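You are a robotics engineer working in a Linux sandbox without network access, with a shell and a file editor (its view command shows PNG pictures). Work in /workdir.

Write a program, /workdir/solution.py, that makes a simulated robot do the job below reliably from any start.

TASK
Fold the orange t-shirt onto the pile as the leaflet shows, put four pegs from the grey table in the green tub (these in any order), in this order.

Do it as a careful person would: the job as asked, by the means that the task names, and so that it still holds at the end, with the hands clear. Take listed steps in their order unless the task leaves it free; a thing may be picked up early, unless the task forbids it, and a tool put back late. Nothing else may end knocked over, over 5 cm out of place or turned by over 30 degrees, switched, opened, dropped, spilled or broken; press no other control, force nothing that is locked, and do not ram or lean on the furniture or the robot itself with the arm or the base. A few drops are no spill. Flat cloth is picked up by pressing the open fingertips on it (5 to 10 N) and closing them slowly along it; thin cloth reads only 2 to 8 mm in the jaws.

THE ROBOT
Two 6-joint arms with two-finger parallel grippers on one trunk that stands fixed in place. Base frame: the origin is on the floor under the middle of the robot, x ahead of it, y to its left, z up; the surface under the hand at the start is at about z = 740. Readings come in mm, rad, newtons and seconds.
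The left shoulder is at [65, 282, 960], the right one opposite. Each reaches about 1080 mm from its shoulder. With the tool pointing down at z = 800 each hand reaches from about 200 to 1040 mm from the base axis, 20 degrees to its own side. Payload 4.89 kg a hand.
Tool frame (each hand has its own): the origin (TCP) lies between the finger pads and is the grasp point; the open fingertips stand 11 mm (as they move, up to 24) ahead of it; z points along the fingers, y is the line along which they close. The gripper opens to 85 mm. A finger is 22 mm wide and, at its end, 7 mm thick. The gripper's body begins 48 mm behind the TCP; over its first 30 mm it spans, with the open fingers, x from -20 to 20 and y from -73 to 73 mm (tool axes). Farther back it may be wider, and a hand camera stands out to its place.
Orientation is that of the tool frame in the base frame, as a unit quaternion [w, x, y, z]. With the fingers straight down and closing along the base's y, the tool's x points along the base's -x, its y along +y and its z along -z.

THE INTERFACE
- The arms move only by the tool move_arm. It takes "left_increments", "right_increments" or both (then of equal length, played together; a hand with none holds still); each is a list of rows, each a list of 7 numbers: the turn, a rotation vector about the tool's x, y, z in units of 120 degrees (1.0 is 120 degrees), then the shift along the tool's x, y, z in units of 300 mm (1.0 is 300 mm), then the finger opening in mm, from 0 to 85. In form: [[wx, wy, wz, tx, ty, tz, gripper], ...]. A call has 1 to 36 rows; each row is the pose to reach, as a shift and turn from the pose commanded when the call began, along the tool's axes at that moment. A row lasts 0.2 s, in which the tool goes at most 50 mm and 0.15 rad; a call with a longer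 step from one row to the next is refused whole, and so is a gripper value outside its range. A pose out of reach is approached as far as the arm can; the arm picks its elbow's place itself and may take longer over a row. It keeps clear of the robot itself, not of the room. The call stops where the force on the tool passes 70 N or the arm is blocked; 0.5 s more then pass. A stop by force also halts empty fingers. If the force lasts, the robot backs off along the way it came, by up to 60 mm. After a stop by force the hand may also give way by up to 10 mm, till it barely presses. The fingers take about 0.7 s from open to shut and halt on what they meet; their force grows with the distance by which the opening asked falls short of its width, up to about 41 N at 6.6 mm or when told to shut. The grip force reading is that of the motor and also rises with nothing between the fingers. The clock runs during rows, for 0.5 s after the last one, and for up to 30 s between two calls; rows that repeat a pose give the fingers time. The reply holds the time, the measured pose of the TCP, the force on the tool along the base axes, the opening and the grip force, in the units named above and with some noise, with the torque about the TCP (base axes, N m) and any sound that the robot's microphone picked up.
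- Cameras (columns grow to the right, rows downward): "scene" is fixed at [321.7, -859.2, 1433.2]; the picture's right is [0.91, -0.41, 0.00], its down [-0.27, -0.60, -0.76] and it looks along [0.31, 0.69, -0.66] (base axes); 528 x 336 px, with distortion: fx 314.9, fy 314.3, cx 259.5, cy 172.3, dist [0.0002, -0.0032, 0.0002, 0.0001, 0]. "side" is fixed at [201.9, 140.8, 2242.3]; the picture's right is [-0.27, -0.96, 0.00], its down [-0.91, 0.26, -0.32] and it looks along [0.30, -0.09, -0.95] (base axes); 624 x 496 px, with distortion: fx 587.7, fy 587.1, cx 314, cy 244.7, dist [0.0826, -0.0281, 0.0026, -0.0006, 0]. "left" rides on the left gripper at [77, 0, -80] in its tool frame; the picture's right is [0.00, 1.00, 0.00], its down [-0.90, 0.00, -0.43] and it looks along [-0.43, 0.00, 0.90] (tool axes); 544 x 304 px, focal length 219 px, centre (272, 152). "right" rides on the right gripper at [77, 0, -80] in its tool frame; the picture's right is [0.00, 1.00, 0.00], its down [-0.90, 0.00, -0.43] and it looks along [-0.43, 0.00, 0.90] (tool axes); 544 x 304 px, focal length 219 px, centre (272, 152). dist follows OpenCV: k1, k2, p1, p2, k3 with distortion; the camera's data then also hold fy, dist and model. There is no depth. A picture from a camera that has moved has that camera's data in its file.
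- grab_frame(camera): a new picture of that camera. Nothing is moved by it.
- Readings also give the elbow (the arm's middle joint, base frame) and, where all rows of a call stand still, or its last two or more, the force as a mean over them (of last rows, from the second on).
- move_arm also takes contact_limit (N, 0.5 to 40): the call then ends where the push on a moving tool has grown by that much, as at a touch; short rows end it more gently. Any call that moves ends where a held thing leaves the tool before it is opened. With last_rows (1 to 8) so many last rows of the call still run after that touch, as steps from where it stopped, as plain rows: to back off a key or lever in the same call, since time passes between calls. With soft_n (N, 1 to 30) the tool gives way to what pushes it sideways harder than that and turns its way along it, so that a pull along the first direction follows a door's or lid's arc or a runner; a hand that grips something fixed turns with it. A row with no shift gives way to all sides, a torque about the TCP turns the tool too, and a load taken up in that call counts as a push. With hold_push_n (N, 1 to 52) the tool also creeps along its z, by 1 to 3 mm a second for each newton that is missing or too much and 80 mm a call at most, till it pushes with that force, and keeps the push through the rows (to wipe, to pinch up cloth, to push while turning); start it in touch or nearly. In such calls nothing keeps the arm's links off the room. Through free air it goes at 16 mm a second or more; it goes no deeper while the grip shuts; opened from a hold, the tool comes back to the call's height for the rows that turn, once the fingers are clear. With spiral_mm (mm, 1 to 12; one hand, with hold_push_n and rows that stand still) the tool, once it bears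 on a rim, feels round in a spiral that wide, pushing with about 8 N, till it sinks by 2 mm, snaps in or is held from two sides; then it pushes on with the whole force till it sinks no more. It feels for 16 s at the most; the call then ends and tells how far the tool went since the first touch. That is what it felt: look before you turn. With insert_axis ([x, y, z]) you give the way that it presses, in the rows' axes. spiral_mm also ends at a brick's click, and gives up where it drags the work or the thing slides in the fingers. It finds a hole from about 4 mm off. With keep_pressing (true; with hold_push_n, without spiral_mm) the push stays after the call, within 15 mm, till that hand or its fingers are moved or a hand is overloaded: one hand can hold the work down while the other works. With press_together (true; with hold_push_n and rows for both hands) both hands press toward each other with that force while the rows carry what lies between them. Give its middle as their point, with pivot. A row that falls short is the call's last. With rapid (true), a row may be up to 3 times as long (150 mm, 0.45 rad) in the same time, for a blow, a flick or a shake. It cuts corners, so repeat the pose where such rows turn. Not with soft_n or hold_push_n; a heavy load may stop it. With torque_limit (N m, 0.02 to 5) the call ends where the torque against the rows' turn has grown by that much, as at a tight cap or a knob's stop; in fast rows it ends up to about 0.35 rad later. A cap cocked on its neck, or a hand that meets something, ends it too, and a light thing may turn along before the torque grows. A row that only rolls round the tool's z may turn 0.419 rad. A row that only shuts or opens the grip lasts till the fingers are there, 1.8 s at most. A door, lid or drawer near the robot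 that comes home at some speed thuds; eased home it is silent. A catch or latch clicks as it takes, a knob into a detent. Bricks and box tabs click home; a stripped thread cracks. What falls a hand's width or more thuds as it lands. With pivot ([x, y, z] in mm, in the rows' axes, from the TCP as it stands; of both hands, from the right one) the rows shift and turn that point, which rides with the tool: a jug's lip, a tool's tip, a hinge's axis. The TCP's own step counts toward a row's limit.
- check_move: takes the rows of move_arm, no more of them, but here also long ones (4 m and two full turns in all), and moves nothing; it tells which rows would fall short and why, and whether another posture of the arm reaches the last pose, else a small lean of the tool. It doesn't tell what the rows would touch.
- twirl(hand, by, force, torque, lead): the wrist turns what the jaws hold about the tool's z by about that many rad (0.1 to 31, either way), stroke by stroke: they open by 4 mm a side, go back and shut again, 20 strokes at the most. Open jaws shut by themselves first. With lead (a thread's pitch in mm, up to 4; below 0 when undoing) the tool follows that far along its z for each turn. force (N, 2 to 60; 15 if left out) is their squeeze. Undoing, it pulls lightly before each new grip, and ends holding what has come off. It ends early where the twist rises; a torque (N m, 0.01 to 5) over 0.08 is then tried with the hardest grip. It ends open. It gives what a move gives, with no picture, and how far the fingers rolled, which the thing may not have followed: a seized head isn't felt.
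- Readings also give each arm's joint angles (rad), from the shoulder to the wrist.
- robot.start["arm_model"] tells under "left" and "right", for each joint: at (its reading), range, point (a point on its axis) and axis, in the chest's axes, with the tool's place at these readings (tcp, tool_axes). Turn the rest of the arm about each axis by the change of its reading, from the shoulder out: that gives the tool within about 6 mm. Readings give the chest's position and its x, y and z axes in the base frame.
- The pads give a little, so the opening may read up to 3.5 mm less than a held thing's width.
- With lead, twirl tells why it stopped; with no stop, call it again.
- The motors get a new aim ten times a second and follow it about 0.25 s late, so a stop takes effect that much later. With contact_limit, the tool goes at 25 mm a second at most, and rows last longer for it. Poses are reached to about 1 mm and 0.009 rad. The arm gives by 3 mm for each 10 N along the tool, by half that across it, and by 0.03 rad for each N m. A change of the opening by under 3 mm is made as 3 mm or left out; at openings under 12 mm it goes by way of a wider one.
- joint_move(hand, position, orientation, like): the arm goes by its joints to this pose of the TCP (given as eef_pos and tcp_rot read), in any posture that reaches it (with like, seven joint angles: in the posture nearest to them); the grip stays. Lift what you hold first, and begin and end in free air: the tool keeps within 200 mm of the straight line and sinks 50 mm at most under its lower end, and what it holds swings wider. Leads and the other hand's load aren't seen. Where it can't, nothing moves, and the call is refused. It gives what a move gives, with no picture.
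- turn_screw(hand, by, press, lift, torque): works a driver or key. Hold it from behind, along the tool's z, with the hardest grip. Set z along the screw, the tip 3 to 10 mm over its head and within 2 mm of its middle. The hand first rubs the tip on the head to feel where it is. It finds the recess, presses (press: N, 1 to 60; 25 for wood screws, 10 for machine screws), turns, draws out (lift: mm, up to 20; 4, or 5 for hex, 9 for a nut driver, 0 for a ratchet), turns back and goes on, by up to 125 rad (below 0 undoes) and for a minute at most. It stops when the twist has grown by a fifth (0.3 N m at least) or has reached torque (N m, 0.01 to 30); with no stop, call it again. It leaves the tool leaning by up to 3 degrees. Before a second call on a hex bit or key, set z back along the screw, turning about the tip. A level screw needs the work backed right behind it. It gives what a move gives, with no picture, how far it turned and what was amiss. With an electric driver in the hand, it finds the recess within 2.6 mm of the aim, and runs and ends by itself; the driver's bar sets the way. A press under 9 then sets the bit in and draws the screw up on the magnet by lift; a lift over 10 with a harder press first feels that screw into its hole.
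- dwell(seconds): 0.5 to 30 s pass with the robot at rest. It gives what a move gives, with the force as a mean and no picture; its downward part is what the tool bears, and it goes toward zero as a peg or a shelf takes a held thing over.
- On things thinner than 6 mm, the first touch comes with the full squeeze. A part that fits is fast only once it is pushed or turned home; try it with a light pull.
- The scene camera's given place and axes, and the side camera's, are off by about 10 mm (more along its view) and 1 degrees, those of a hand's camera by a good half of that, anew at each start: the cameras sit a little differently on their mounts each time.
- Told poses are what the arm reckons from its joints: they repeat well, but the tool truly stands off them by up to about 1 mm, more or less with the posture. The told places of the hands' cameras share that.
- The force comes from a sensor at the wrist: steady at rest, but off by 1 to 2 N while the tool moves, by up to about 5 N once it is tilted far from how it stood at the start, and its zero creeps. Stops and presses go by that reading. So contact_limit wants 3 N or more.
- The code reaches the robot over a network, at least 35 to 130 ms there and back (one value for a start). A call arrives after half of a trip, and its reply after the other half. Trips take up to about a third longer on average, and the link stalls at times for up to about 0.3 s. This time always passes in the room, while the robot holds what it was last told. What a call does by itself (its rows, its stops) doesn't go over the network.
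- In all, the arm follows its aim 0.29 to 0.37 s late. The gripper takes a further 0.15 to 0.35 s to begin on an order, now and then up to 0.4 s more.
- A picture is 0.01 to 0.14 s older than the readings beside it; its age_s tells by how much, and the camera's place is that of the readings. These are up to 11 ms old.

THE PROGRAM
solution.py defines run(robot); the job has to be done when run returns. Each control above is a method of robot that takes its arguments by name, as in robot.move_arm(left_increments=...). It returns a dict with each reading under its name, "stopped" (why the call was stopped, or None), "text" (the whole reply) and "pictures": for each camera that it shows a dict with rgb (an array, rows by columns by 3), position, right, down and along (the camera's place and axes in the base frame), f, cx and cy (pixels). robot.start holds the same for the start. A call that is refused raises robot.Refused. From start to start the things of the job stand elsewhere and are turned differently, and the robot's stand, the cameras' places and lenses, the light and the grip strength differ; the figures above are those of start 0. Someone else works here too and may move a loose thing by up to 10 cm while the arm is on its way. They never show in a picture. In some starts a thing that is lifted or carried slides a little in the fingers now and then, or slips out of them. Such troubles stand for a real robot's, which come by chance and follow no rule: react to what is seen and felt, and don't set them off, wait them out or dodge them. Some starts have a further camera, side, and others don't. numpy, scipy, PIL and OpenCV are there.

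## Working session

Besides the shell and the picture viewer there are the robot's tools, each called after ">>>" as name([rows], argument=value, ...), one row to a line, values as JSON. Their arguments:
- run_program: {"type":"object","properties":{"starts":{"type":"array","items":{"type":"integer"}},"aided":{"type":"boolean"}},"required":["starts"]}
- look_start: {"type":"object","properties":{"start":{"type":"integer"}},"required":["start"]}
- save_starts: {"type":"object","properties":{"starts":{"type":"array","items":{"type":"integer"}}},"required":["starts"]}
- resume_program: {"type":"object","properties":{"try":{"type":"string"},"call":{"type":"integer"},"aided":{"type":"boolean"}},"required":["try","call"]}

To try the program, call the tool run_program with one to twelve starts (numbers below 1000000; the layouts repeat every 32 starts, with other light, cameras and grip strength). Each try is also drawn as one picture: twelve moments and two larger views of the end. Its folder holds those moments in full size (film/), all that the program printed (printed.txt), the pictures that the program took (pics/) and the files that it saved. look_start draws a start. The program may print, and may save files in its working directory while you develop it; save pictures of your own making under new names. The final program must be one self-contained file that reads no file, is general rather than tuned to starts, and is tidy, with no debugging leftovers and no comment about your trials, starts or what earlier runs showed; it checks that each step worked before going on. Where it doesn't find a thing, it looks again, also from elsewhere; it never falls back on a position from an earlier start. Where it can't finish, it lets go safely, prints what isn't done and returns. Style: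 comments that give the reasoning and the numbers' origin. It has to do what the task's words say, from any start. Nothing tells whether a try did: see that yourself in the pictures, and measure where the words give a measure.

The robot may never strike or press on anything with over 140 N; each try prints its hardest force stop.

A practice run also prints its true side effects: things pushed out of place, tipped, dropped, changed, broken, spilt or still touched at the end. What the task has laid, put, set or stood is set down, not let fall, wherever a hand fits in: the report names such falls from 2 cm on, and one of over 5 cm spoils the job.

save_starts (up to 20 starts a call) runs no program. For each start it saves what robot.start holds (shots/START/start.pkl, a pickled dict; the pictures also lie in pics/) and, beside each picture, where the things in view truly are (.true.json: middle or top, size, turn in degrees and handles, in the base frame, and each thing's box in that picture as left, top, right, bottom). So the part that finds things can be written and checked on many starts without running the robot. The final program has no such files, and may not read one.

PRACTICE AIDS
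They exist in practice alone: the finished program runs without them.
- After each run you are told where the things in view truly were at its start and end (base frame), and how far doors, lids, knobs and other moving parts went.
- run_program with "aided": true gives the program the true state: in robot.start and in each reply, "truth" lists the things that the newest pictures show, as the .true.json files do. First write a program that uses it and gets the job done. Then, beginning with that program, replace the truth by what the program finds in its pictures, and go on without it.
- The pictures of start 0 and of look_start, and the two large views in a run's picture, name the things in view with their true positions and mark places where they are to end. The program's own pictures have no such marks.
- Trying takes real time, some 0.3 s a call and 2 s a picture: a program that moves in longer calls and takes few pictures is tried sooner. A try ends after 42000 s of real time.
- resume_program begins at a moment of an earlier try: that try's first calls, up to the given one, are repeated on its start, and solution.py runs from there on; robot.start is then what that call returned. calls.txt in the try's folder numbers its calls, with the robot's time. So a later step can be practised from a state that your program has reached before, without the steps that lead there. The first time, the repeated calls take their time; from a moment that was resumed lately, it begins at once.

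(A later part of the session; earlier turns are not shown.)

View /tmp/a.png

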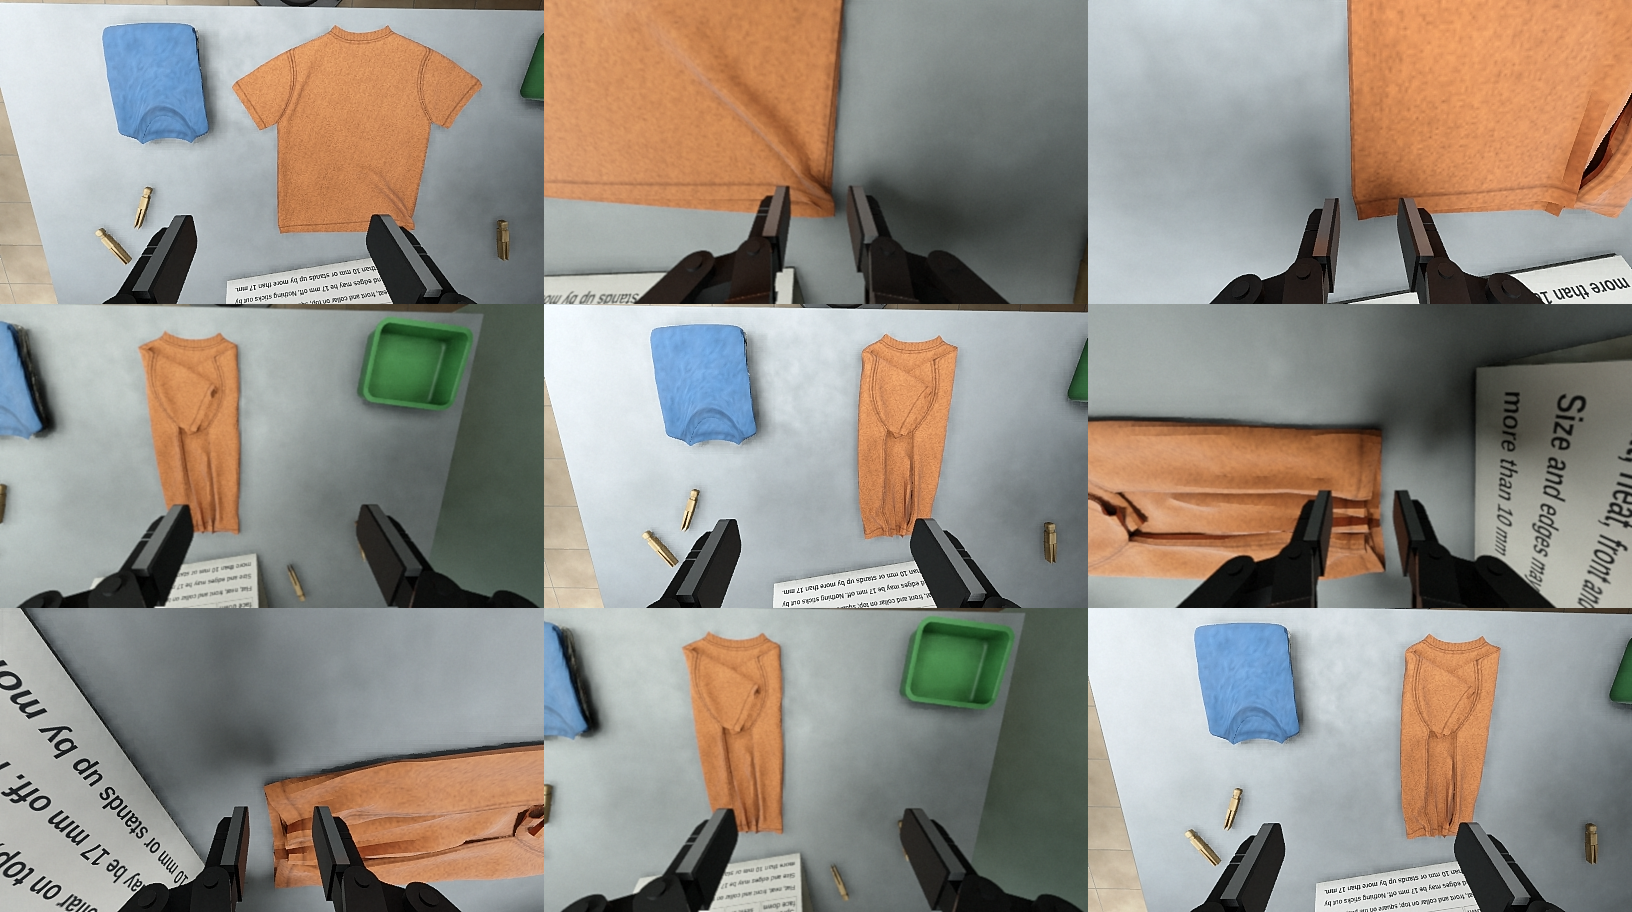

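```bash
cd /workdir; ls; wc -l src/*; cat dev/build.sh; cat src/a_base.py src/b_see.py
```

```text
dev
pics
runs
shots
solution.py
src
start0
  123 src/a_base.py
  226 src/b_see.py
  250 src/c_arms.py
  126 src/d_place.py
  409 src/e_shirt.py
  182 src/f_pegs.py
 1316 total
#!/bin/bash
# usage: build.sh [overlay ...]
cd /workdir; cat src/*.py "$@" > solution.py; python -m pyflakes solution.py 2>/dev/null; python -c "import solution"
"""Fold the orange t-shirt onto the pile as the leaflet shows, then put the pegs in the tub.

Lengths are in mm and angles in degrees. Every place is measured in pictures just before it is
used; the constants are sizes of the robot and of the things, not places.
"""
from collections import namedtuple
from copy import copy
from functools import partial
from itertools import product

import cv2
import numpy as np
from scipy.optimize import least_squares
from scipy.spatial import cKDTree
from scipy.spatial.distance import cdist
from scipy.spatial.transform import Rotation

HANDS = ("left", "right")
SIDE = {"left": 1, "right": -1}
TABLE = 740.0
UP = np.array([0.0, 0.0, 1.0])


class Trouble(Exception):
    """A step did not work out."""


class Miss(Trouble):
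    """The cloth was not taken and lies as it did, so the step can be begun again."""


# ------------------------------------------------------------------------------------ geometry

def vec(*values):
    return np.array(values, float)


def unit(v):
    return v / np.linalg.norm(v)


def turn(axis, degrees):
    return Rotation.from_rotvec(unit(axis) * np.radians(degrees)).as_matrix()


def heading(v):
    return np.degrees(np.arctan2(v[1], v[0]))


def level(point, z):
    """The point moved up or down to z above the table."""
    return vec(point[0], point[1], TABLE + z)


class Frame:
    """A place on the table with a direction: a runs along u, b to the left, z up from the top."""

    def __init__(self, origin, yaw):
        self.origin, self.yaw = level(origin, 0), yaw
        self.axes = turn(UP, yaw)
        self.u, self.v = self.axes[:, 0], self.axes[:, 1]

    def at(self, a, b, z=0.0):
        return self.origin + np.stack(np.broadcast_arrays(a, b, z), -1) @ self.axes.T

    def local(self, points):
        return (points - self.origin) @ self.axes

    def moved(self, a=0.0, b=0.0, yaw=0.0):
        return Frame(self.at(a, b), (self.yaw + yaw + 180) % 360 - 180)


def outline_of(right, left=None):
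    """A counter-clockwise outline from its halves, each listed as (a, |b|) with rising a."""
    return np.array([(a, -b) for a, b in right] + (left or right)[::-1], float)


def rim_points(outline, step):
    """Points about `step` apart along an outline, and the outward normals there."""
    points, normals = [], []
    for p, q in zip(outline, np.roll(outline, -1, axis=0)):
        count = int(round(np.linalg.norm(q - p) / step))
        for k in range(count):
            points.append(p + (q - p) * (k + 0.5) / count)
            normals.append(unit(q - p)[::-1] * (1, -1))
    return np.array(points), np.array(normals)


def depth_in(outline, frame, points):
    """How far each point lies within the outline placed at `frame` (below 0: outside)."""
    shape = outline.astype("f")
    return np.array([cv2.pointPolygonTest(shape, (float(a), float(b)), True)
                     for a, b, _ in frame.local(points)])


def block(outline, frame, height):
    """Points on the sides and the top of an upright thing with this outline."""
    rim = rim_points(outline, 8)[0]
    return np.vstack([frame.at(*rim.T, z) for z in np.linspace(0, height, int(height / 8) + 1)]
                     + [frame.at(*rim.T * share, height) for share in (0.25, 0.5, 0.75)])


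# -------------------------------------------------------------------------------------- things
# Sizes as measured in pictures from above. The shirt's a runs from the back of the neck to the
# hem. After the collar come shoulder, upper sleeve, its tip, end of the cuff, armpit and hem.

SHIRT_LENGTH, SHIRT_HALF, COLLAR_TIP = 433, 166, -15
PILE_LENGTH, PILE_HALF, PILE_TOP = 229, 94.5, 42
COLLAR = [(0, 0), (-3, 30), (COLLAR_TIP, 53), (-3, 66)]
SLEEVE_TIP, CUFF_END = (92, 260), (187, 204)
OPEN_SIDE = COLLAR + [(24, 135), (51, 190), SLEEVE_TIP, CUFF_END, (171, SHIRT_HALF),
                      (SHIRT_LENGTH, SHIRT_HALF)]
FOLDED_SIDE = COLLAR + [(8, PILE_HALF), (SHIRT_LENGTH, PILE_HALF)]
SHIRT, STRIP = outline_of(OPEN_SIDE), outline_of(FOLDED_SIDE)
PACKET = outline_of(FOLDED_SIDE[:-1] + [(PILE_LENGTH + COLLAR_TIP, PILE_HALF)])
# The others lie about their middles. The pile's a runs toward its collar, and its outline is
# that of the top shirt's rounded rim, 8 mm under the top.
PILE = outline_of([(-109, 0), (-108, 40), (-104, 76), (-90, 85), (-20, 88), (86, 88), (97, 64),
                   (106, 50), (97.5, 28), (95, 0)])
TUB, TUB_TOP = outline_of([(-85.5, 56), (-71, 70.5), (71, 70.5), (85.5, 56)]), 55
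PEG, PEG_TOP = outline_of([(-53.5, 8), (53.5, 8)]), 16
# The leaflet's face leans back by 27 degrees; a row of orange drawings runs across it.
LEAFLET_HALF, LEAFLET_TOP, LEAFLET_DEPTH, LEAFLET_SLOPE, DRAWINGS = 210, 265, 193, 0.51, 165


# -------------------------------------------------------------------------------------- seeing

CAMERA = vec(77, 0, -80)
CAMERA_AXES = np.array([[0, 1, 0], [-0.903, 0, -0.43], [-0.43, 0, 0.903]]).T


def fingertip(opening):
    """How far the fingertips stand ahead of the TCP: 11 mm open, 24 mm shut, on an arc."""
    return np.sqrt(57.15 ** 2 - (opening / 2 - 5.5) ** 2) - 32.55


class View:
    """One picture. A hand's camera comes with that hand's opening, as the fingers hide a part."""

    def __init__(self, picture, opening=None, mount=np.zeros(6)):
        self.picture, self.opening = picture, opening
        self.remount(mount)
        rgb = cv2.GaussianBlur(np.asarray(picture["rgb"], np.float32), (0, 0), 0.6) + 6
        # The grey table tells the camera's colour cast. It is the cooler half of all that is
        # greyish, since floor and screen are warmer.
        tint = rgb / rgb.mean(2, keepdims=True)
        grey = (np.abs(tint - 1).max(2) < 0.13) & (rgb.mean(2) > 70)
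        table = vec(140, 140, 140)
        if grey.mean() > 0.03:
            table = np.median(rgb[grey & (tint[..., 2] >= np.median(tint[grey, 2]))], 0)
        rgb *= (table.mean() / table).astype("f")
        r, g, b = np.moveaxis(rgb / (rgb.mean(2, keepdims=True) + 10), 2, 0)
        # Each score is about 1 on its thing and about 0 on the table.
        self.score = {"orange": (r - g) / 0.47,
                      "blue": np.minimum(b - g, g - r) / 0.24,
                      "green": np.minimum(g - r, g - b) / 0.42,
                      "wood": np.minimum((r - b) / 0.40, (g - b) / 0.22),
                      "dark": 1 - rgb.max(2) / np.float32(table.mean())}

    def remount(self, mount):
        """Corrects the told camera place by a turn vector (rad) and a shift in its own axes."""
        told = np.array([self.picture[k] for k in ("right", "down", "along")], float).T
        self.axes = told @ Rotation.from_rotvec(mount[:3]).as_matrix()
        self.place = vec(*self.picture["position"]) + told @ mount[3:]
        self.tool_axes = told @ CAMERA_AXES.T
        self.tcp = vec(*self.picture["position"]) - self.tool_axes @ CAMERA

    def pixels(self, points):
        p = self.picture
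        x, y, z = np.moveaxis((points - self.place) @ self.axes, -1, 0)
        x, y = np.where(z > 1, (x, y) / np.maximum(z, 1), 9.0).clip(-2, 2)
        if p.get("dist") is not None:
            k1, k2, p1, p2, k3 = p["dist"]
            r = x * x + y * y
            x, y = (x * k + 2 * p1 * x * y + p2 * (r + 2 * x * x),
                    y * k + 2 * p2 * x * y + p1 * (r + 2 * y * y))
        return p["f"] * x + p["cx"] - 0.5, (p.get("fy") or p["f"]) * y + p["cy"] - 0.5

    def sample(self, colour, points):
        """The colour's score at points (rows, columns, 3); NaN where the camera can't see."""
        u, v = self.pixels(points)
        value = cv2.remap(self.score[colour], u.astype("f"), v.astype("f"), cv2.INTER_LINEAR,
                          borderMode=cv2.BORDER_CONSTANT, borderValue=np.nan)
        if self.opening is not None:
            # Where the line of sight passes the level of the fingertips, the fingers (22 mm wide)
            # and their links hide what lies outside the opening; 7 mm are allowed for the mount.
            eye = (self.place - self.tcp) @ self.tool_axes
            ray = (points - self.place) @ self.tool_axes
            hit = eye + ray * ((fingertip(self.opening) - eye[2]) / np.maximum(ray[..., 2:], 1))
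            value[(hit[..., 0] < 11 + 7) & (np.abs(hit[..., 1]) > self.opening / 2 - 7)] = np.nan
        return value


def seen(views, colour, points):
    """The least score among the views: what stands high is cut down to its footprint."""
    return np.fmin.reduce([view.sample(colour, points) for view in views])


def edges(views, colour, points, normals, span):
    """How far along each normal (within `span`) the colour ends; NaN where that isn't seen."""
    steps = np.arange(-span, span + 1.0)
    value = seen(views, colour, points[:, None] + normals[:, None] * steps[:, None])
    found = np.full(len(points), np.nan)
    for i, row in enumerate(value):
        ends = np.flatnonzero((row[:-1] >= 0.5) & (row[1:] < 0.5))
        if len(ends):
            k = ends[-1]
            found[i] = steps[k] + (row[k] - 0.5) / (row[k] - row[k + 1])
    return found


def edge_offset(views, point, out, span):
    """How far along `out` the shirt's edge is from `point`, over a finger's width; else NaN."""
    points = point + np.cross(UP, out) * np.linspace(-10, 10, 9)[:, None]
    off = edges(views, "orange", points, np.tile(out, (9, 1)), span)
    return np.nanmedian(off) if np.isfinite(off).sum() >= 3 else np.nan


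def patches(views, colour, z, step, least=0.5):
    """The patches of a colour at height z over all that the arms reach, largest first, each as
    the list of its grid points. Specks under 3 square cm are left out."""
    def spread(x, y, step):
        return Frame((0, 0), 0).at(np.arange(*x, step)[:, None], np.arange(*y, step), z)

    coarse = spread((150, 1250), (-1000, 1000), 5)
    coarse = coarse[seen(views, colour, coarse) > least]
    if not len(coarse):
        return []
    grid = spread(*np.c_[coarse.min(0) - 15, coarse.max(0) + 15][:2], step)
    mask = (seen(views, colour, grid) > least).astype(np.uint8)
    found = []
    for contour in cv2.findContours(mask, cv2.RETR_EXTERNAL, cv2.CHAIN_APPROX_SIMPLE)[0]:
        if cv2.contourArea(contour) * step ** 2 > 300:
            found.append(grid[cv2.drawContours(mask * 0, [contour], -1, 1, -1) > 0])
    return sorted(found, key=len, reverse=True)


def outline_offsets(views, colour, outline, frame, z, span):
    """Rim points of the outline at `frame`, their normals, and how far off the seen edge is."""
    rim, normal = rim_points(outline, 12)
    points, normals = frame.at(*rim.T, z), normal @ frame.axes[:, :2].T
    return points, normals, edges(views, colour, points, normals, span)


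def fit_outline(views, colour, outline, frame, z):
    """Moves `frame` onto the seen edges. Also gives the share of the rim that fits to 8 mm."""
    for span in (40, 20, 12):
        points, normals, off = outline_offsets(views, colour, outline, frame, z, span)
        ok = np.isfinite(off)
        if ok.sum() < 12:
            return frame, 0.0
        lever = np.cross(points - frame.origin, normals)[:, 2] * np.pi / 180
        effect = np.c_[normals @ frame.u, normals @ frame.v, lever][ok]
        fit = least_squares(lambda x: effect @ x - off[ok], np.zeros(3), loss="soft_l1", f_scale=2)
        frame = frame.moved(*fit.x)
    return frame, np.sum(np.abs(fit.fun) < 8) / len(off)


def find_outline(views, colour, outline, z, yaws=range(-180, 180, 45)):
    """Looks for a known outline, turned every way, on the patches of about its size. Gives the
    frame that fits best and the share of the rim that fits."""
    moments = cv2.moments(outline.astype("f"))
    area, middle = moments["m00"], moments["m10"] / moments["m00"]
    found = [patch for patch in patches(views, colour, z, 3) if 0.4 < len(patch) * 9 / area < 2]
    best, least = (None, 0.0), np.inf
    for patch, yaw in product(found, yaws):
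        start = Frame(patch.mean(0), yaw).moved(-middle)
        frame, share = fit_outline(views, colour, outline, start, z)
        off = outline_offsets(views, colour, outline, frame, z, 12)[2]
        misfit = np.nan_to_num(np.abs(off), nan=12).mean()
        if misfit < least:
            best, least = (frame, share), misfit
    return best


def find_pegs(view):
    """Frames of the wooden sticks of a peg's size that show whole in this view. In bright light
    wood looks pale, so a lower score is tried as well."""
    pegs = []
    for least in (0.5, 0.3):
        for patch in patches([view], "wood", PEG_TOP / 2, 1.5, least):
            spread = np.linalg.eigh(np.cov(patch.T))[1]
            frame = Frame(patch.mean(0), heading(spread[:, -1]))
            along = frame.local(patch)[:, 0]
            length, frame = np.ptp(along), frame.moved((along.max() + along.min()) / 2)
            # Seen from aslant a peg looks larger.
            if not (92 < length < 130 and 7 < len(patch) * 1.5 ** 2 / length < 28):
                continue
            # The shirt is redder than wood, and streaks of floor have no bare table beside them.
            wood, orange = (view.sample(hue, patch[None]).mean() for hue in ("wood", "orange"))
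            beside = frame.at(np.arange(-40, 41, 5), vec(-20, 20)[:, None])
            bare = (view.sample("wood", beside) < wood - 0.35) & (view.sample("dark", beside) < 0.6)
            known = any(np.linalg.norm(frame.origin - peg.origin) < 18 for peg in pegs)
            if orange < 0.6 * wood and bare.mean() > 0.65 and not known:
                pegs.append(frame)
    return pegs


def find_leaflet(views, behind):
    """Frame at the middle of the leaflet's foot, from its five drawings beyond `behind`. Any two
    orange patches are tried as the ends of their row, which are 330 mm apart."""
    middles = []
    for view in map(copy, views):
        # What shows beside the fingers counts too, as no edge is measured here.
        view.opening = None
        middles += [patch.mean(0) for patch in patches([view], "orange", DRAWINGS, 2)
                    if behind.local(patch)[:, 0].min() > 0]

    def misfit(ends):
        row = np.linspace(*ends, 5)
        return cdist(row, middles).min(1).sum() + abs(np.linalg.norm(row[0] - row[4]) - 330)

    rows = [(p, q) for p, q in product(middles, middles) if (p - q) @ behind.v > 250]
    if not rows or min(map(misfit, rows)) > 60:
        return None
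    left, right = min(rows, key=misfit)
    frame = Frame((left + right) / 2, heading(left - right) - 90)
    return frame.moved(-DRAWINGS * LEAFLET_SLOPE - 18)


def calibrate(shots, frame):
    """Finds how each hand's camera sits on its mount, from (hand, view) pairs of the spread shirt.

    The told places are off by some 5 mm and half a degree, too much for pinching an edge. The
    outline must come to lie at one place in all views, whose heights and turns differ.
    """
    x = np.zeros(15)
    for span in (30, 12, 8):
        rays = []
        for hand, view in shots:
            points, normals, off = outline_offsets([view], "orange", SHIRT, frame, 1.5, span)
            ok = np.isfinite(off)
            sight = (points[ok] + normals[ok] * off[ok, None] - view.place) @ view.axes
            rays.append((hand, view, sight, frame.local(points[ok]), normals[ok] @ frame.axes))

        def misses(x):
            moved, out = frame.moved(*x[:3]), [x[3:] / np.tile(np.repeat([0.01, 5], 3), 2)]
            for hand, view, sight, rim, normal in rays:
                view.remount(x[3:9] if hand == "left" else x[9:])
                ray = sight @ view.axes.T
                hit = view.place + ray * (TABLE + 1.5 - view.place[2]) / ray[:, 2:]
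                out.append(np.sum((moved.local(hit) - rim) * normal, 1) / 1.5)
            return np.concatenate(out)

        x = least_squares(misses, x, loss="soft_l1", x_scale="jac").x
        misses(x)
        frame, x[:3] = frame.moved(*x[:3]), 0
    return frame, {"left": x[3:9], "right": x[9:]}
```

```bash
cd /workdir; cat src/c_arms.py src/d_place.py
```

```text
# ---------------------------------------------------------------------------------------- arms

# The arms are kept this far apart: the robot halts them at up to 10 mm in `arm_shape`'s terms.
APART = 22


class Pose(namedtuple("Pose", "place axes opening")):
    """Place of the TCP, tool axes (as columns) and the opening asked."""

    @property
    def tip(self):
        return self.place + self.axes[:, 2] * fingertip(self.opening)

    @property
    def droop(self):
        """How far the fingertips' lowest corner is under their middle."""
        return 11 * abs(self.axes[2, 0]) + (self.opening / 2 + 7) * abs(self.axes[2, 1])


def pose_at(tip, axes, opening=0.0):
    return Pose(tip - axes[:, 2] * fingertip(opening), axes, opening)


def resting(point, axes, opening=0.0):
    """The pose with the fingertips over `point`, and their lowest corner at its height."""
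    return pose_at(point + UP * Pose(point, axes, opening).droop, axes, opening)


def upright(hand, closing, lean=0.0):
    """Tool axes with the fingers down, closing along `closing`; the wrist leans that way by `lean`.

    The camera goes toward the robot and the hand's own side, away from the other hand; this also
    keeps the last joint within its range.
    """
    y = closing if np.cross(UP, closing) @ vec(-1, 0.6 * SIDE[hand], 0) > 0 else -closing
    return turn(np.cross(UP, closing), lean) @ np.c_[np.cross(UP, y), y, -UP]


def shoulder(hand):
    return vec(60, 420 * SIDE[hand], 960)


def nearer_hand(frame):
    return min(HANDS, key=lambda hand: np.linalg.norm(shoulder(hand) - frame.origin))


def arm_plane(hand, pose):
    """The wrist's middle, the point before it that the arm has to reach, and the directions
    ahead and to the left of the arm's upright plane. The lengths are those of `arm_model`."""
    wrist = pose.place - 242 * pose.axes[:, 2]
    way = wrist - shoulder(hand)
    aside = np.degrees(np.arcsin(134 / max(134, np.hypot(*way[:2]))))
    ahead, left, _ = turn(UP, heading(way) + SIDE[hand] * aside).T
    return wrist, wrist - 100 * unit(np.cross(pose.axes[:, 2], left)), ahead, left


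def spare_reach(hand, pose):
    """How far the arm is from being stretched out (817 mm) or folded onto itself (165 mm), less
    a margin. It also has to stay 90 mm ahead of its first axis, or that would have to whirl."""
    _, knuckle, ahead, _ = arm_plane(hand, pose)
    out, up = (knuckle - shoulder(hand)) @ np.c_[ahead, UP]
    return min(802 - np.hypot(out, up), np.hypot(out, up) - 172, out - 90)


def tilt(pose):
    return np.degrees(np.arccos(min(1, -pose.axes[2, 2])))


def arm_shape(hand, pose):
    """The arm as rows of balls: their middles and radii."""
    wrist, knuckle, ahead, left = arm_plane(hand, pose)
    base, out, (x, y, z) = shoulder(hand), SIDE[hand] * left, pose.axes.T
    far, high = (knuckle - base) @ np.c_[ahead, UP]
    span = np.clip(np.hypot(far, high), 40, 816)
    rise = np.arctan2(high, far) + np.arccos((425 ** 2 + span ** 2 - 392 ** 2) / (850 * span))
    elbow, tcp = base + 425 * (ahead * np.cos(rise) + UP * np.sin(rise)), pose.place
    links = [(base - 158 * out - 25 * ahead, base - 158 * out + 25 * ahead, 66),
             (base - 150 * out, elbow - 150 * out, 60), (elbow - 160 * out, elbow - 20 * out, 62),
             (elbow - 7 * out, knuckle + 127 * out, 42),
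             (knuckle + 150 * out, knuckle + 120 * out, 56), (knuckle + 120 * out, knuckle, 44),
             (knuckle + 0.28 * (knuckle - wrist), wrist, 42), (wrist - 31 * z, tcp - 100 * z, 42),
             (tcp - 80 * z, tcp - 85 * z + 77 * x, 24)]
    for s in (y, -y):
        pad = s * (pose.opening / 2 + 3)
        links += [(pose.tip + pad - 8 * z, tcp + pad - 20 * z, 9),
                  (tcp + pad + 6 * s - 28 * z, tcp + 50 * s - 68 * z, 16)]
    starts, ends, radii = (np.array(column) for column in zip(*links))
    middles = starts + (ends - starts) * np.linspace(0, 1, 10)[:, None, None]
    return middles.reshape(-1, 3), np.tile(radii, 10)


def gap(poses):
    """The least distance between the two arms."""
    (p, r), (q, s) = (arm_shape(hand, poses[hand]) for hand in HANDS)
    return (cdist(p, q) - r[:, None] - s).min()


def clearance(room, hand, pose):
    """The least distance between an arm and the points of `room`; 40 mm if it is more. Shut jaws
    are taken to hold a peg, which lies level and stands out by up to 70 mm."""
    middles, radii = arm_shape(hand, pose)
    if pose.opening == 0:
        peg = pose.tip + unit(np.cross(UP, pose.axes[:, 1])) * np.linspace(-62, 62, 11)[:, None]
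        middles, radii = np.vstack([middles, peg]), np.r_[radii, [9] * len(peg)]
    return min(40, (room.query(middles, distance_upper_bound=100)[0] - radii).min())


def shortfalls(poses, others, apart=APART):
    """How far the poses (hand: pose) are out of reach, and how far the arms are too close to each
    other. A hand without a pose is as in `others`, if it is there."""
    both = {**others, **poses}
    margins = [spare_reach(*item) for item in poses.items()]
    return np.minimum(0, margins + [0.4 * (gap(both) - apart) if len(both) == 2 else 0])


def eased(goals, others, apart=APART):
    """The goals, leaned about their fingertips as little as it takes to have no shortfalls."""

    def leaned(x):
        leans = Rotation.from_rotvec(np.c_[x.reshape(-1, 2), np.zeros(len(goals))], degrees=True)
        return {hand: pose_at(pose.tip, lean @ pose.axes, pose.opening)
                for (hand, pose), lean in zip(goals.items(), leans.as_matrix())}

    def faults(x):
        return np.r_[x / 10, shortfalls(leaned(x), others, apart)]

    if not shortfalls(goals, others, apart).any():
        return goals
    # The search starts from the poses as asked or from upright ones, whichever is less amiss.
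    righted = np.degrees([np.cross(UP, pose.axes[:, 2])[:2] for pose in goals.values()]).ravel()
    x = min(0 * righted, righted.round(), key=lambda x: np.linalg.norm(faults(x)))
    return leaned(least_squares(faults, x, max_nfev=40, ftol=1e-3).x)


def steps(start, ways, speed=240, apart=APART):
    """Rows (hand: pose) that lead the hands from `start` through their ways' poses together.
    The poses are eased, unless `apart` is None."""
    rows = []
    for poses in zip(*ways.values()):
        goals = eased(dict(zip(ways, poses)), start, apart) if apart else dict(zip(ways, poses))
        legs = {hand: (start[hand], goal, Rotation.from_matrix(start[hand].axes.T @ goal.axes))
                for hand, goal in goals.items()}
        # A row lasts 0.2 s and may turn by 0.15 rad.
        count = int(1 + max(max(np.linalg.norm(q.place - p.place) / (0.2 * speed),
                                twist.magnitude() / 0.147) for p, q, twist in legs.values()))
        for f in np.arange(1, count + 1) / count:
            rows.append({hand: Pose(p.place + (q.place - p.place) * f,
                                    p.axes @ Rotation.from_rotvec(twist.as_rotvec() * f).as_matrix(),
                                    p.opening + (q.opening - p.opening) * f)
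                         for hand, (p, q, twist) in legs.items()})
        start = {**start, **goals}
    return rows


class Arms:
    """Moves the hands by poses in the base frame and takes their cameras' pictures."""

    def __init__(self, robot):
        self.robot, self.reply = robot, robot.start
        self.pose = {hand: self.measured(hand, 85.0) for hand in HANDS}
        self.mounts = {hand: np.zeros(6) for hand in HANDS}

    def measured(self, hand, opening):
        w, x, y, z = self.reply[hand + "_tcp_rot"]
        axes = Rotation.from_quat([x, y, z, w]).as_matrix()
        return Pose(vec(*self.reply[hand + "_eef_pos"]), axes, opening)

    def width(self, hand):
        return self.reply[hand + "_grip_width"]

    def increment(self, hand, pose):
        place, axes, _ = self.pose[hand]
        twist = Rotation.from_matrix(axes.T @ pose.axes).as_rotvec() / np.radians(120)
        return np.r_[twist, (pose.place - place) @ axes / 300, np.clip(pose.opening, 0, 85)].tolist()

    def go(self, ways, speed=240, apart=APART, **options):
        """Leads each hand through its list of poses. Only a call that feels may end elsewhere."""
        feels = "hold_push_n" in options or "contact_limit" in options
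        rows = steps(self.pose, ways, speed, apart)
        for part in np.array_split(rows, -(-len(rows) // 36)):
            self.reply = self.robot.move_arm(**options, **{
                hand + "_increments": [self.increment(hand, row[hand]) for row in part]
                for hand in ways})
            self.pose.update(part[-1])
            now = {hand: self.measured(hand, self.pose[hand].opening) for hand in ways}
            off = [max(np.linalg.norm(now[h].place - row[h].place) for h in ways) for row in rows]
            short = any(np.linalg.norm(now[h].place - self.pose[h].place) > 10 for h in ways)
            if feels or short or self.reply["stopped"]:
                self.pose.update(now)
                if "other arm" in self.reply["text"] and apart and apart < 50:
                    # The rest of the way is gone with the arms leaned farther apart.
                    rest = {hand: [row[hand] for row in rows[np.argmin(off):]] for hand in ways}
                    return self.go(rest, speed, apart + 15, **options)
                if not feels:
                    raise Trouble(f"a move ended early ({self.reply['stopped'] or 'fell short'})")

    def view(self, hand):
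        """A picture from a hand that rests in free air. What it read there is where it was told
        to be, so this also mends the reckoning after a touch."""
        self.pose[hand] = self.pose[hand]._replace(place=vec(*self.reply[hand + "_eef_pos"]))
        picture = self.robot.grab_frame(camera=hand)["pictures"][hand]
        return View(picture, min(self.width(hand), 85), self.mounts[hand])

    def travel(self, goals, room, height, vias=()):
        """Takes hands to their goals with the fingertips at least `height` above the table.

        Of the ways tried (hands together or in turn, straight or by one of `vias`, low or over
        everything) it takes the shortest that keeps clear of the other arm and of `room`.
        """

        def way(hand, z, via):
            start, goal = self.pose[hand], goals[hand]
            first, last = (level(pose.tip, max(z, pose.tip[2] - TABLE)) for pose in (start, goal))
            middle = (first + last) / 2 if via is None else level(via, z)
            half = Rotation.from_matrix([start.axes, goal.axes]).mean().as_matrix()
            return [pose_at(first, start.axes, start.opening), pose_at(middle, half, goal.opening),
                    pose_at(last, goal.axes, goal.opening), goal]

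        def margin(poses, moving):
            return min(2 * gap(poses) - 20, *(clearance(room, h, poses[h]) for h in moving),
                       *(10 * (spare_reach(h, poses[h]) + 5) for h in moving))

        def rate(plan, limit):
            """Each row costs 1, and steeply more where less than 20 mm are to spare."""
            poses, cost, closest = self.pose, 0, np.inf
            for ways in plan:
                for row in steps(poses, ways):
                    poses = {**poses, **row}
                    spare = margin(poses, row)
                    cost, closest = cost + 1 + max(0, 5 - spare / 4) ** 3, min(closest, spare)
                    if cost >= limit:
                        return np.inf, closest
            return cost, closest

        goals, best, least, closest = eased(goals, self.pose), None, np.inf, -np.inf
        for z, via in product((height, LEAFLET_TOP + 50), (None, *vias)):
            together = {hand: way(hand, z, via) for hand in goals}
            in_turn = [{hand: together[hand]} for hand in goals]
            for plan in [[together], in_turn, in_turn[::-1]][:2 * len(goals) - 1]:
                if closest < 20:
                    cost, spare = rate(plan, least)
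                    if cost < least:
                        best, least, closest = plan, cost, spare
        # The balls are some 10 mm fatter than the arm, and a tight place may always be left.
        if closest < min(0, margin(self.pose, goals)) - 12:
            raise Trouble("no free way for the arm")
        for ways in best:
            self.go(ways)


# ----------------------------------------------------------------------------------- workplace

class Workplace:
    """The arms, and where the things were last seen."""

    def __init__(self, robot):
        self.robot, self.arms = robot, Arms(robot)
        # `front` is at the middle of the shirt's near edge, with u away from the robot.
        self.front = self.shirt = self.pile = self.tub = self.leaflet = None
        self.pegs, self.pile_top, self.farthest = [], PILE_TOP, 0

    def room(self, *more, pegs=True):
        """All that the arms must keep off, as a tree of points."""
        parts = [vec(0, 0, 0), *more] + [block(PEG, peg, PEG_TOP) for peg in self.pegs if pegs]
        if self.pile:
            parts.append(block(PILE * 1.08, self.pile, self.pile_top))
        if self.tub:
            parts.append(block(TUB, self.tub, TUB_TOP))
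        if self.leaflet:
            # The stand is a solid wedge, so that no way leads through it.
            depth, b, z = np.mgrid[0:1:14j, -1:1:43j, 0:LEAFLET_TOP:28j].reshape(3, -1)
            a = LEAFLET_SLOPE * z + depth * LEAFLET_DEPTH * (1 - z / LEAFLET_TOP)
            parts.append(self.leaflet.at(a, b * (LEAFLET_HALF + 5), z))
            # A screen stands behind the table: little is known to be free past the last thing.
            self.farthest = max(self.farthest, np.vstack(parts)[:, 0].max())
            screen = Frame((self.farthest + 20, 0), 0)
            parts.append(screen.at(0, *np.mgrid[-999:999:20, 0:700:20].reshape(2, -1)))
        return cKDTree(np.vstack(parts))

    def travel(self, goals, height=110):
        self.arms.travel(goals, self.room(), height)

    def stand_by(self, *hands):
        """Takes hands out of the way, each to its own side."""
        self.travel({hand: pose_at(self.front.at(150, SIDE[hand] * 380, 220),
                                   upright(hand, self.front.v), 60) for hand in hands})

    def look(self, frame, *places, hands=HANDS):
        """Pictures from the camera places (a, b, z, yaw) in `frame`, which the right hand mirrors.

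        The hands tilt back by 12 degrees, so that the cameras look more nearly straight down.
        """
        views = []
        for a, b, z, yaw in places:
            goals = {}
            for hand in hands:
                axes = turn(UP, frame.yaw + SIDE[hand] * yaw) @ turn(vec(0, 1, 0), 180 + 12)
                tcp = frame.at(a, SIDE[hand] * b, z) - axes @ CAMERA
                goals[hand] = Pose(tcp, axes, 85)
            self.travel(goals)
            views += [self.arms.view(hand) for hand in hands]
        return views

    def find_shirt(self):
        """Finds the spread shirt, and sets the hands' cameras right by it."""
        views = [View(picture, 85 if camera in HANDS else None)
                 for camera, picture in self.robot.start["pictures"].items()]
        for _ in range(3):
            found = [patch for view in views for patch in patches([view], "orange", 1.5, 3)]
            middle = max(found, key=len).mean(0) if found else vec(600, 0, TABLE)
            views = self.look(Frame(middle, 0), (-90, 200, 480, 0))
            shirt, share = find_outline(views, "orange", SHIRT, 1.5)
            if share > 0.45:
                break
        else:
            raise Trouble("no spread orange t-shirt is to be seen")
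        self.front = shirt.moved(SHIRT_LENGTH, 0, 180)
        if abs(self.front.yaw) > 45:
            raise Trouble("the shirt's hem is not toward the robot")
        views = self.look(self.front, (130, 200, 480, 0), (200, 240, 340, -90), (30, 170, 260, -45))
        self.shirt, self.arms.mounts = calibrate(list(zip(HANDS * 3, views)), shirt)
        self.front = self.shirt.moved(SHIRT_LENGTH, 0, 180)

    def look_round(self, shift=0):
        """Finds pile, tub, leaflet and pegs. With `shift` the cameras stand elsewhere."""
        places = [(80, 420), (290, 420), (500, 420), (450, 140)]
        views = self.look(self.front, *[(a - shift, b - shift, 470, 0) for a, b in places])
        pile, share = find_outline(views[:4], "blue", PILE, PILE_TOP - 8)
        self.pile = pile if share > 0.5 else self.pile
        tub, share = find_outline(views, "green", TUB, TUB_TOP)
        self.tub = tub if share > 0.5 else self.tub
        self.leaflet = find_leaflet(views[-2:], self.front.moved(SHIRT_LENGTH)) or self.leaflet
        # Of each peg the sighting from the nearest camera is kept.
        sightings = [(np.linalg.norm(peg.origin - view.place), peg)
                     for view in views for peg in find_pegs(view)]
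        self.pegs = []
        for _, peg in sorted(sightings, key=lambda sighting: sighting[0]):
            in_tub = self.tub and depth_in(TUB, self.tub, peg.origin[None])[0] > 0
            if not in_tub and all(np.linalg.norm(peg.origin - p.origin) > 18 for p in self.pegs):
                self.pegs.append(peg)

    def find_things(self):
        for shift in (0, 60, -40):
            self.look_round(shift)
            if self.pile and self.tub and self.leaflet:
                return
        raise Trouble("the pile, the green tub or the leaflet is not to be seen")

    def see_shirt(self, outline, z, least=0.55):
        """Fits an outline to the shirt, looking from elsewhere if less than the share `least` of
        its rim fits. Gives the views."""
        half = outline[:, 0].max() / 2
        middle = Frame(self.shirt.at(half, 0), self.front.yaw)
        for place in ((-90, 170, 200 + 1.3 * half, 0), (-130, 200, 480, -20)):
            views = self.look(middle, place)
            frame, share = fit_outline(views, "orange", outline, self.shirt, z)
            if share <= least:
                frame, share = find_outline(views, "orange", outline, z, [self.shirt.yaw])
            if share > least:
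                self.shirt = frame
                return views
        raise Trouble("the shirt has not the shape that it should have now")

    def let_go(self):
        """Lowers what a hand still holds till it touches, opens, and draws the hands up."""
        arms = self.arms
        for hand in HANDS:
            pose = arms.pose[hand]
            if pose.opening < 1.5 < arms.width(hand):
                low = pose_at(level(pose.tip, 3), pose.axes)
                arms.go({hand: [low]}, contact_limit=5)
            pose = arms.pose[hand]._replace(opening=max(pose.opening, 30))
            high = level(pose.tip, max(150, pose.tip[2] - TABLE))
            arms.go({hand: [pose] * 3 + [pose_at(high, pose.axes, pose.opening)]})
```

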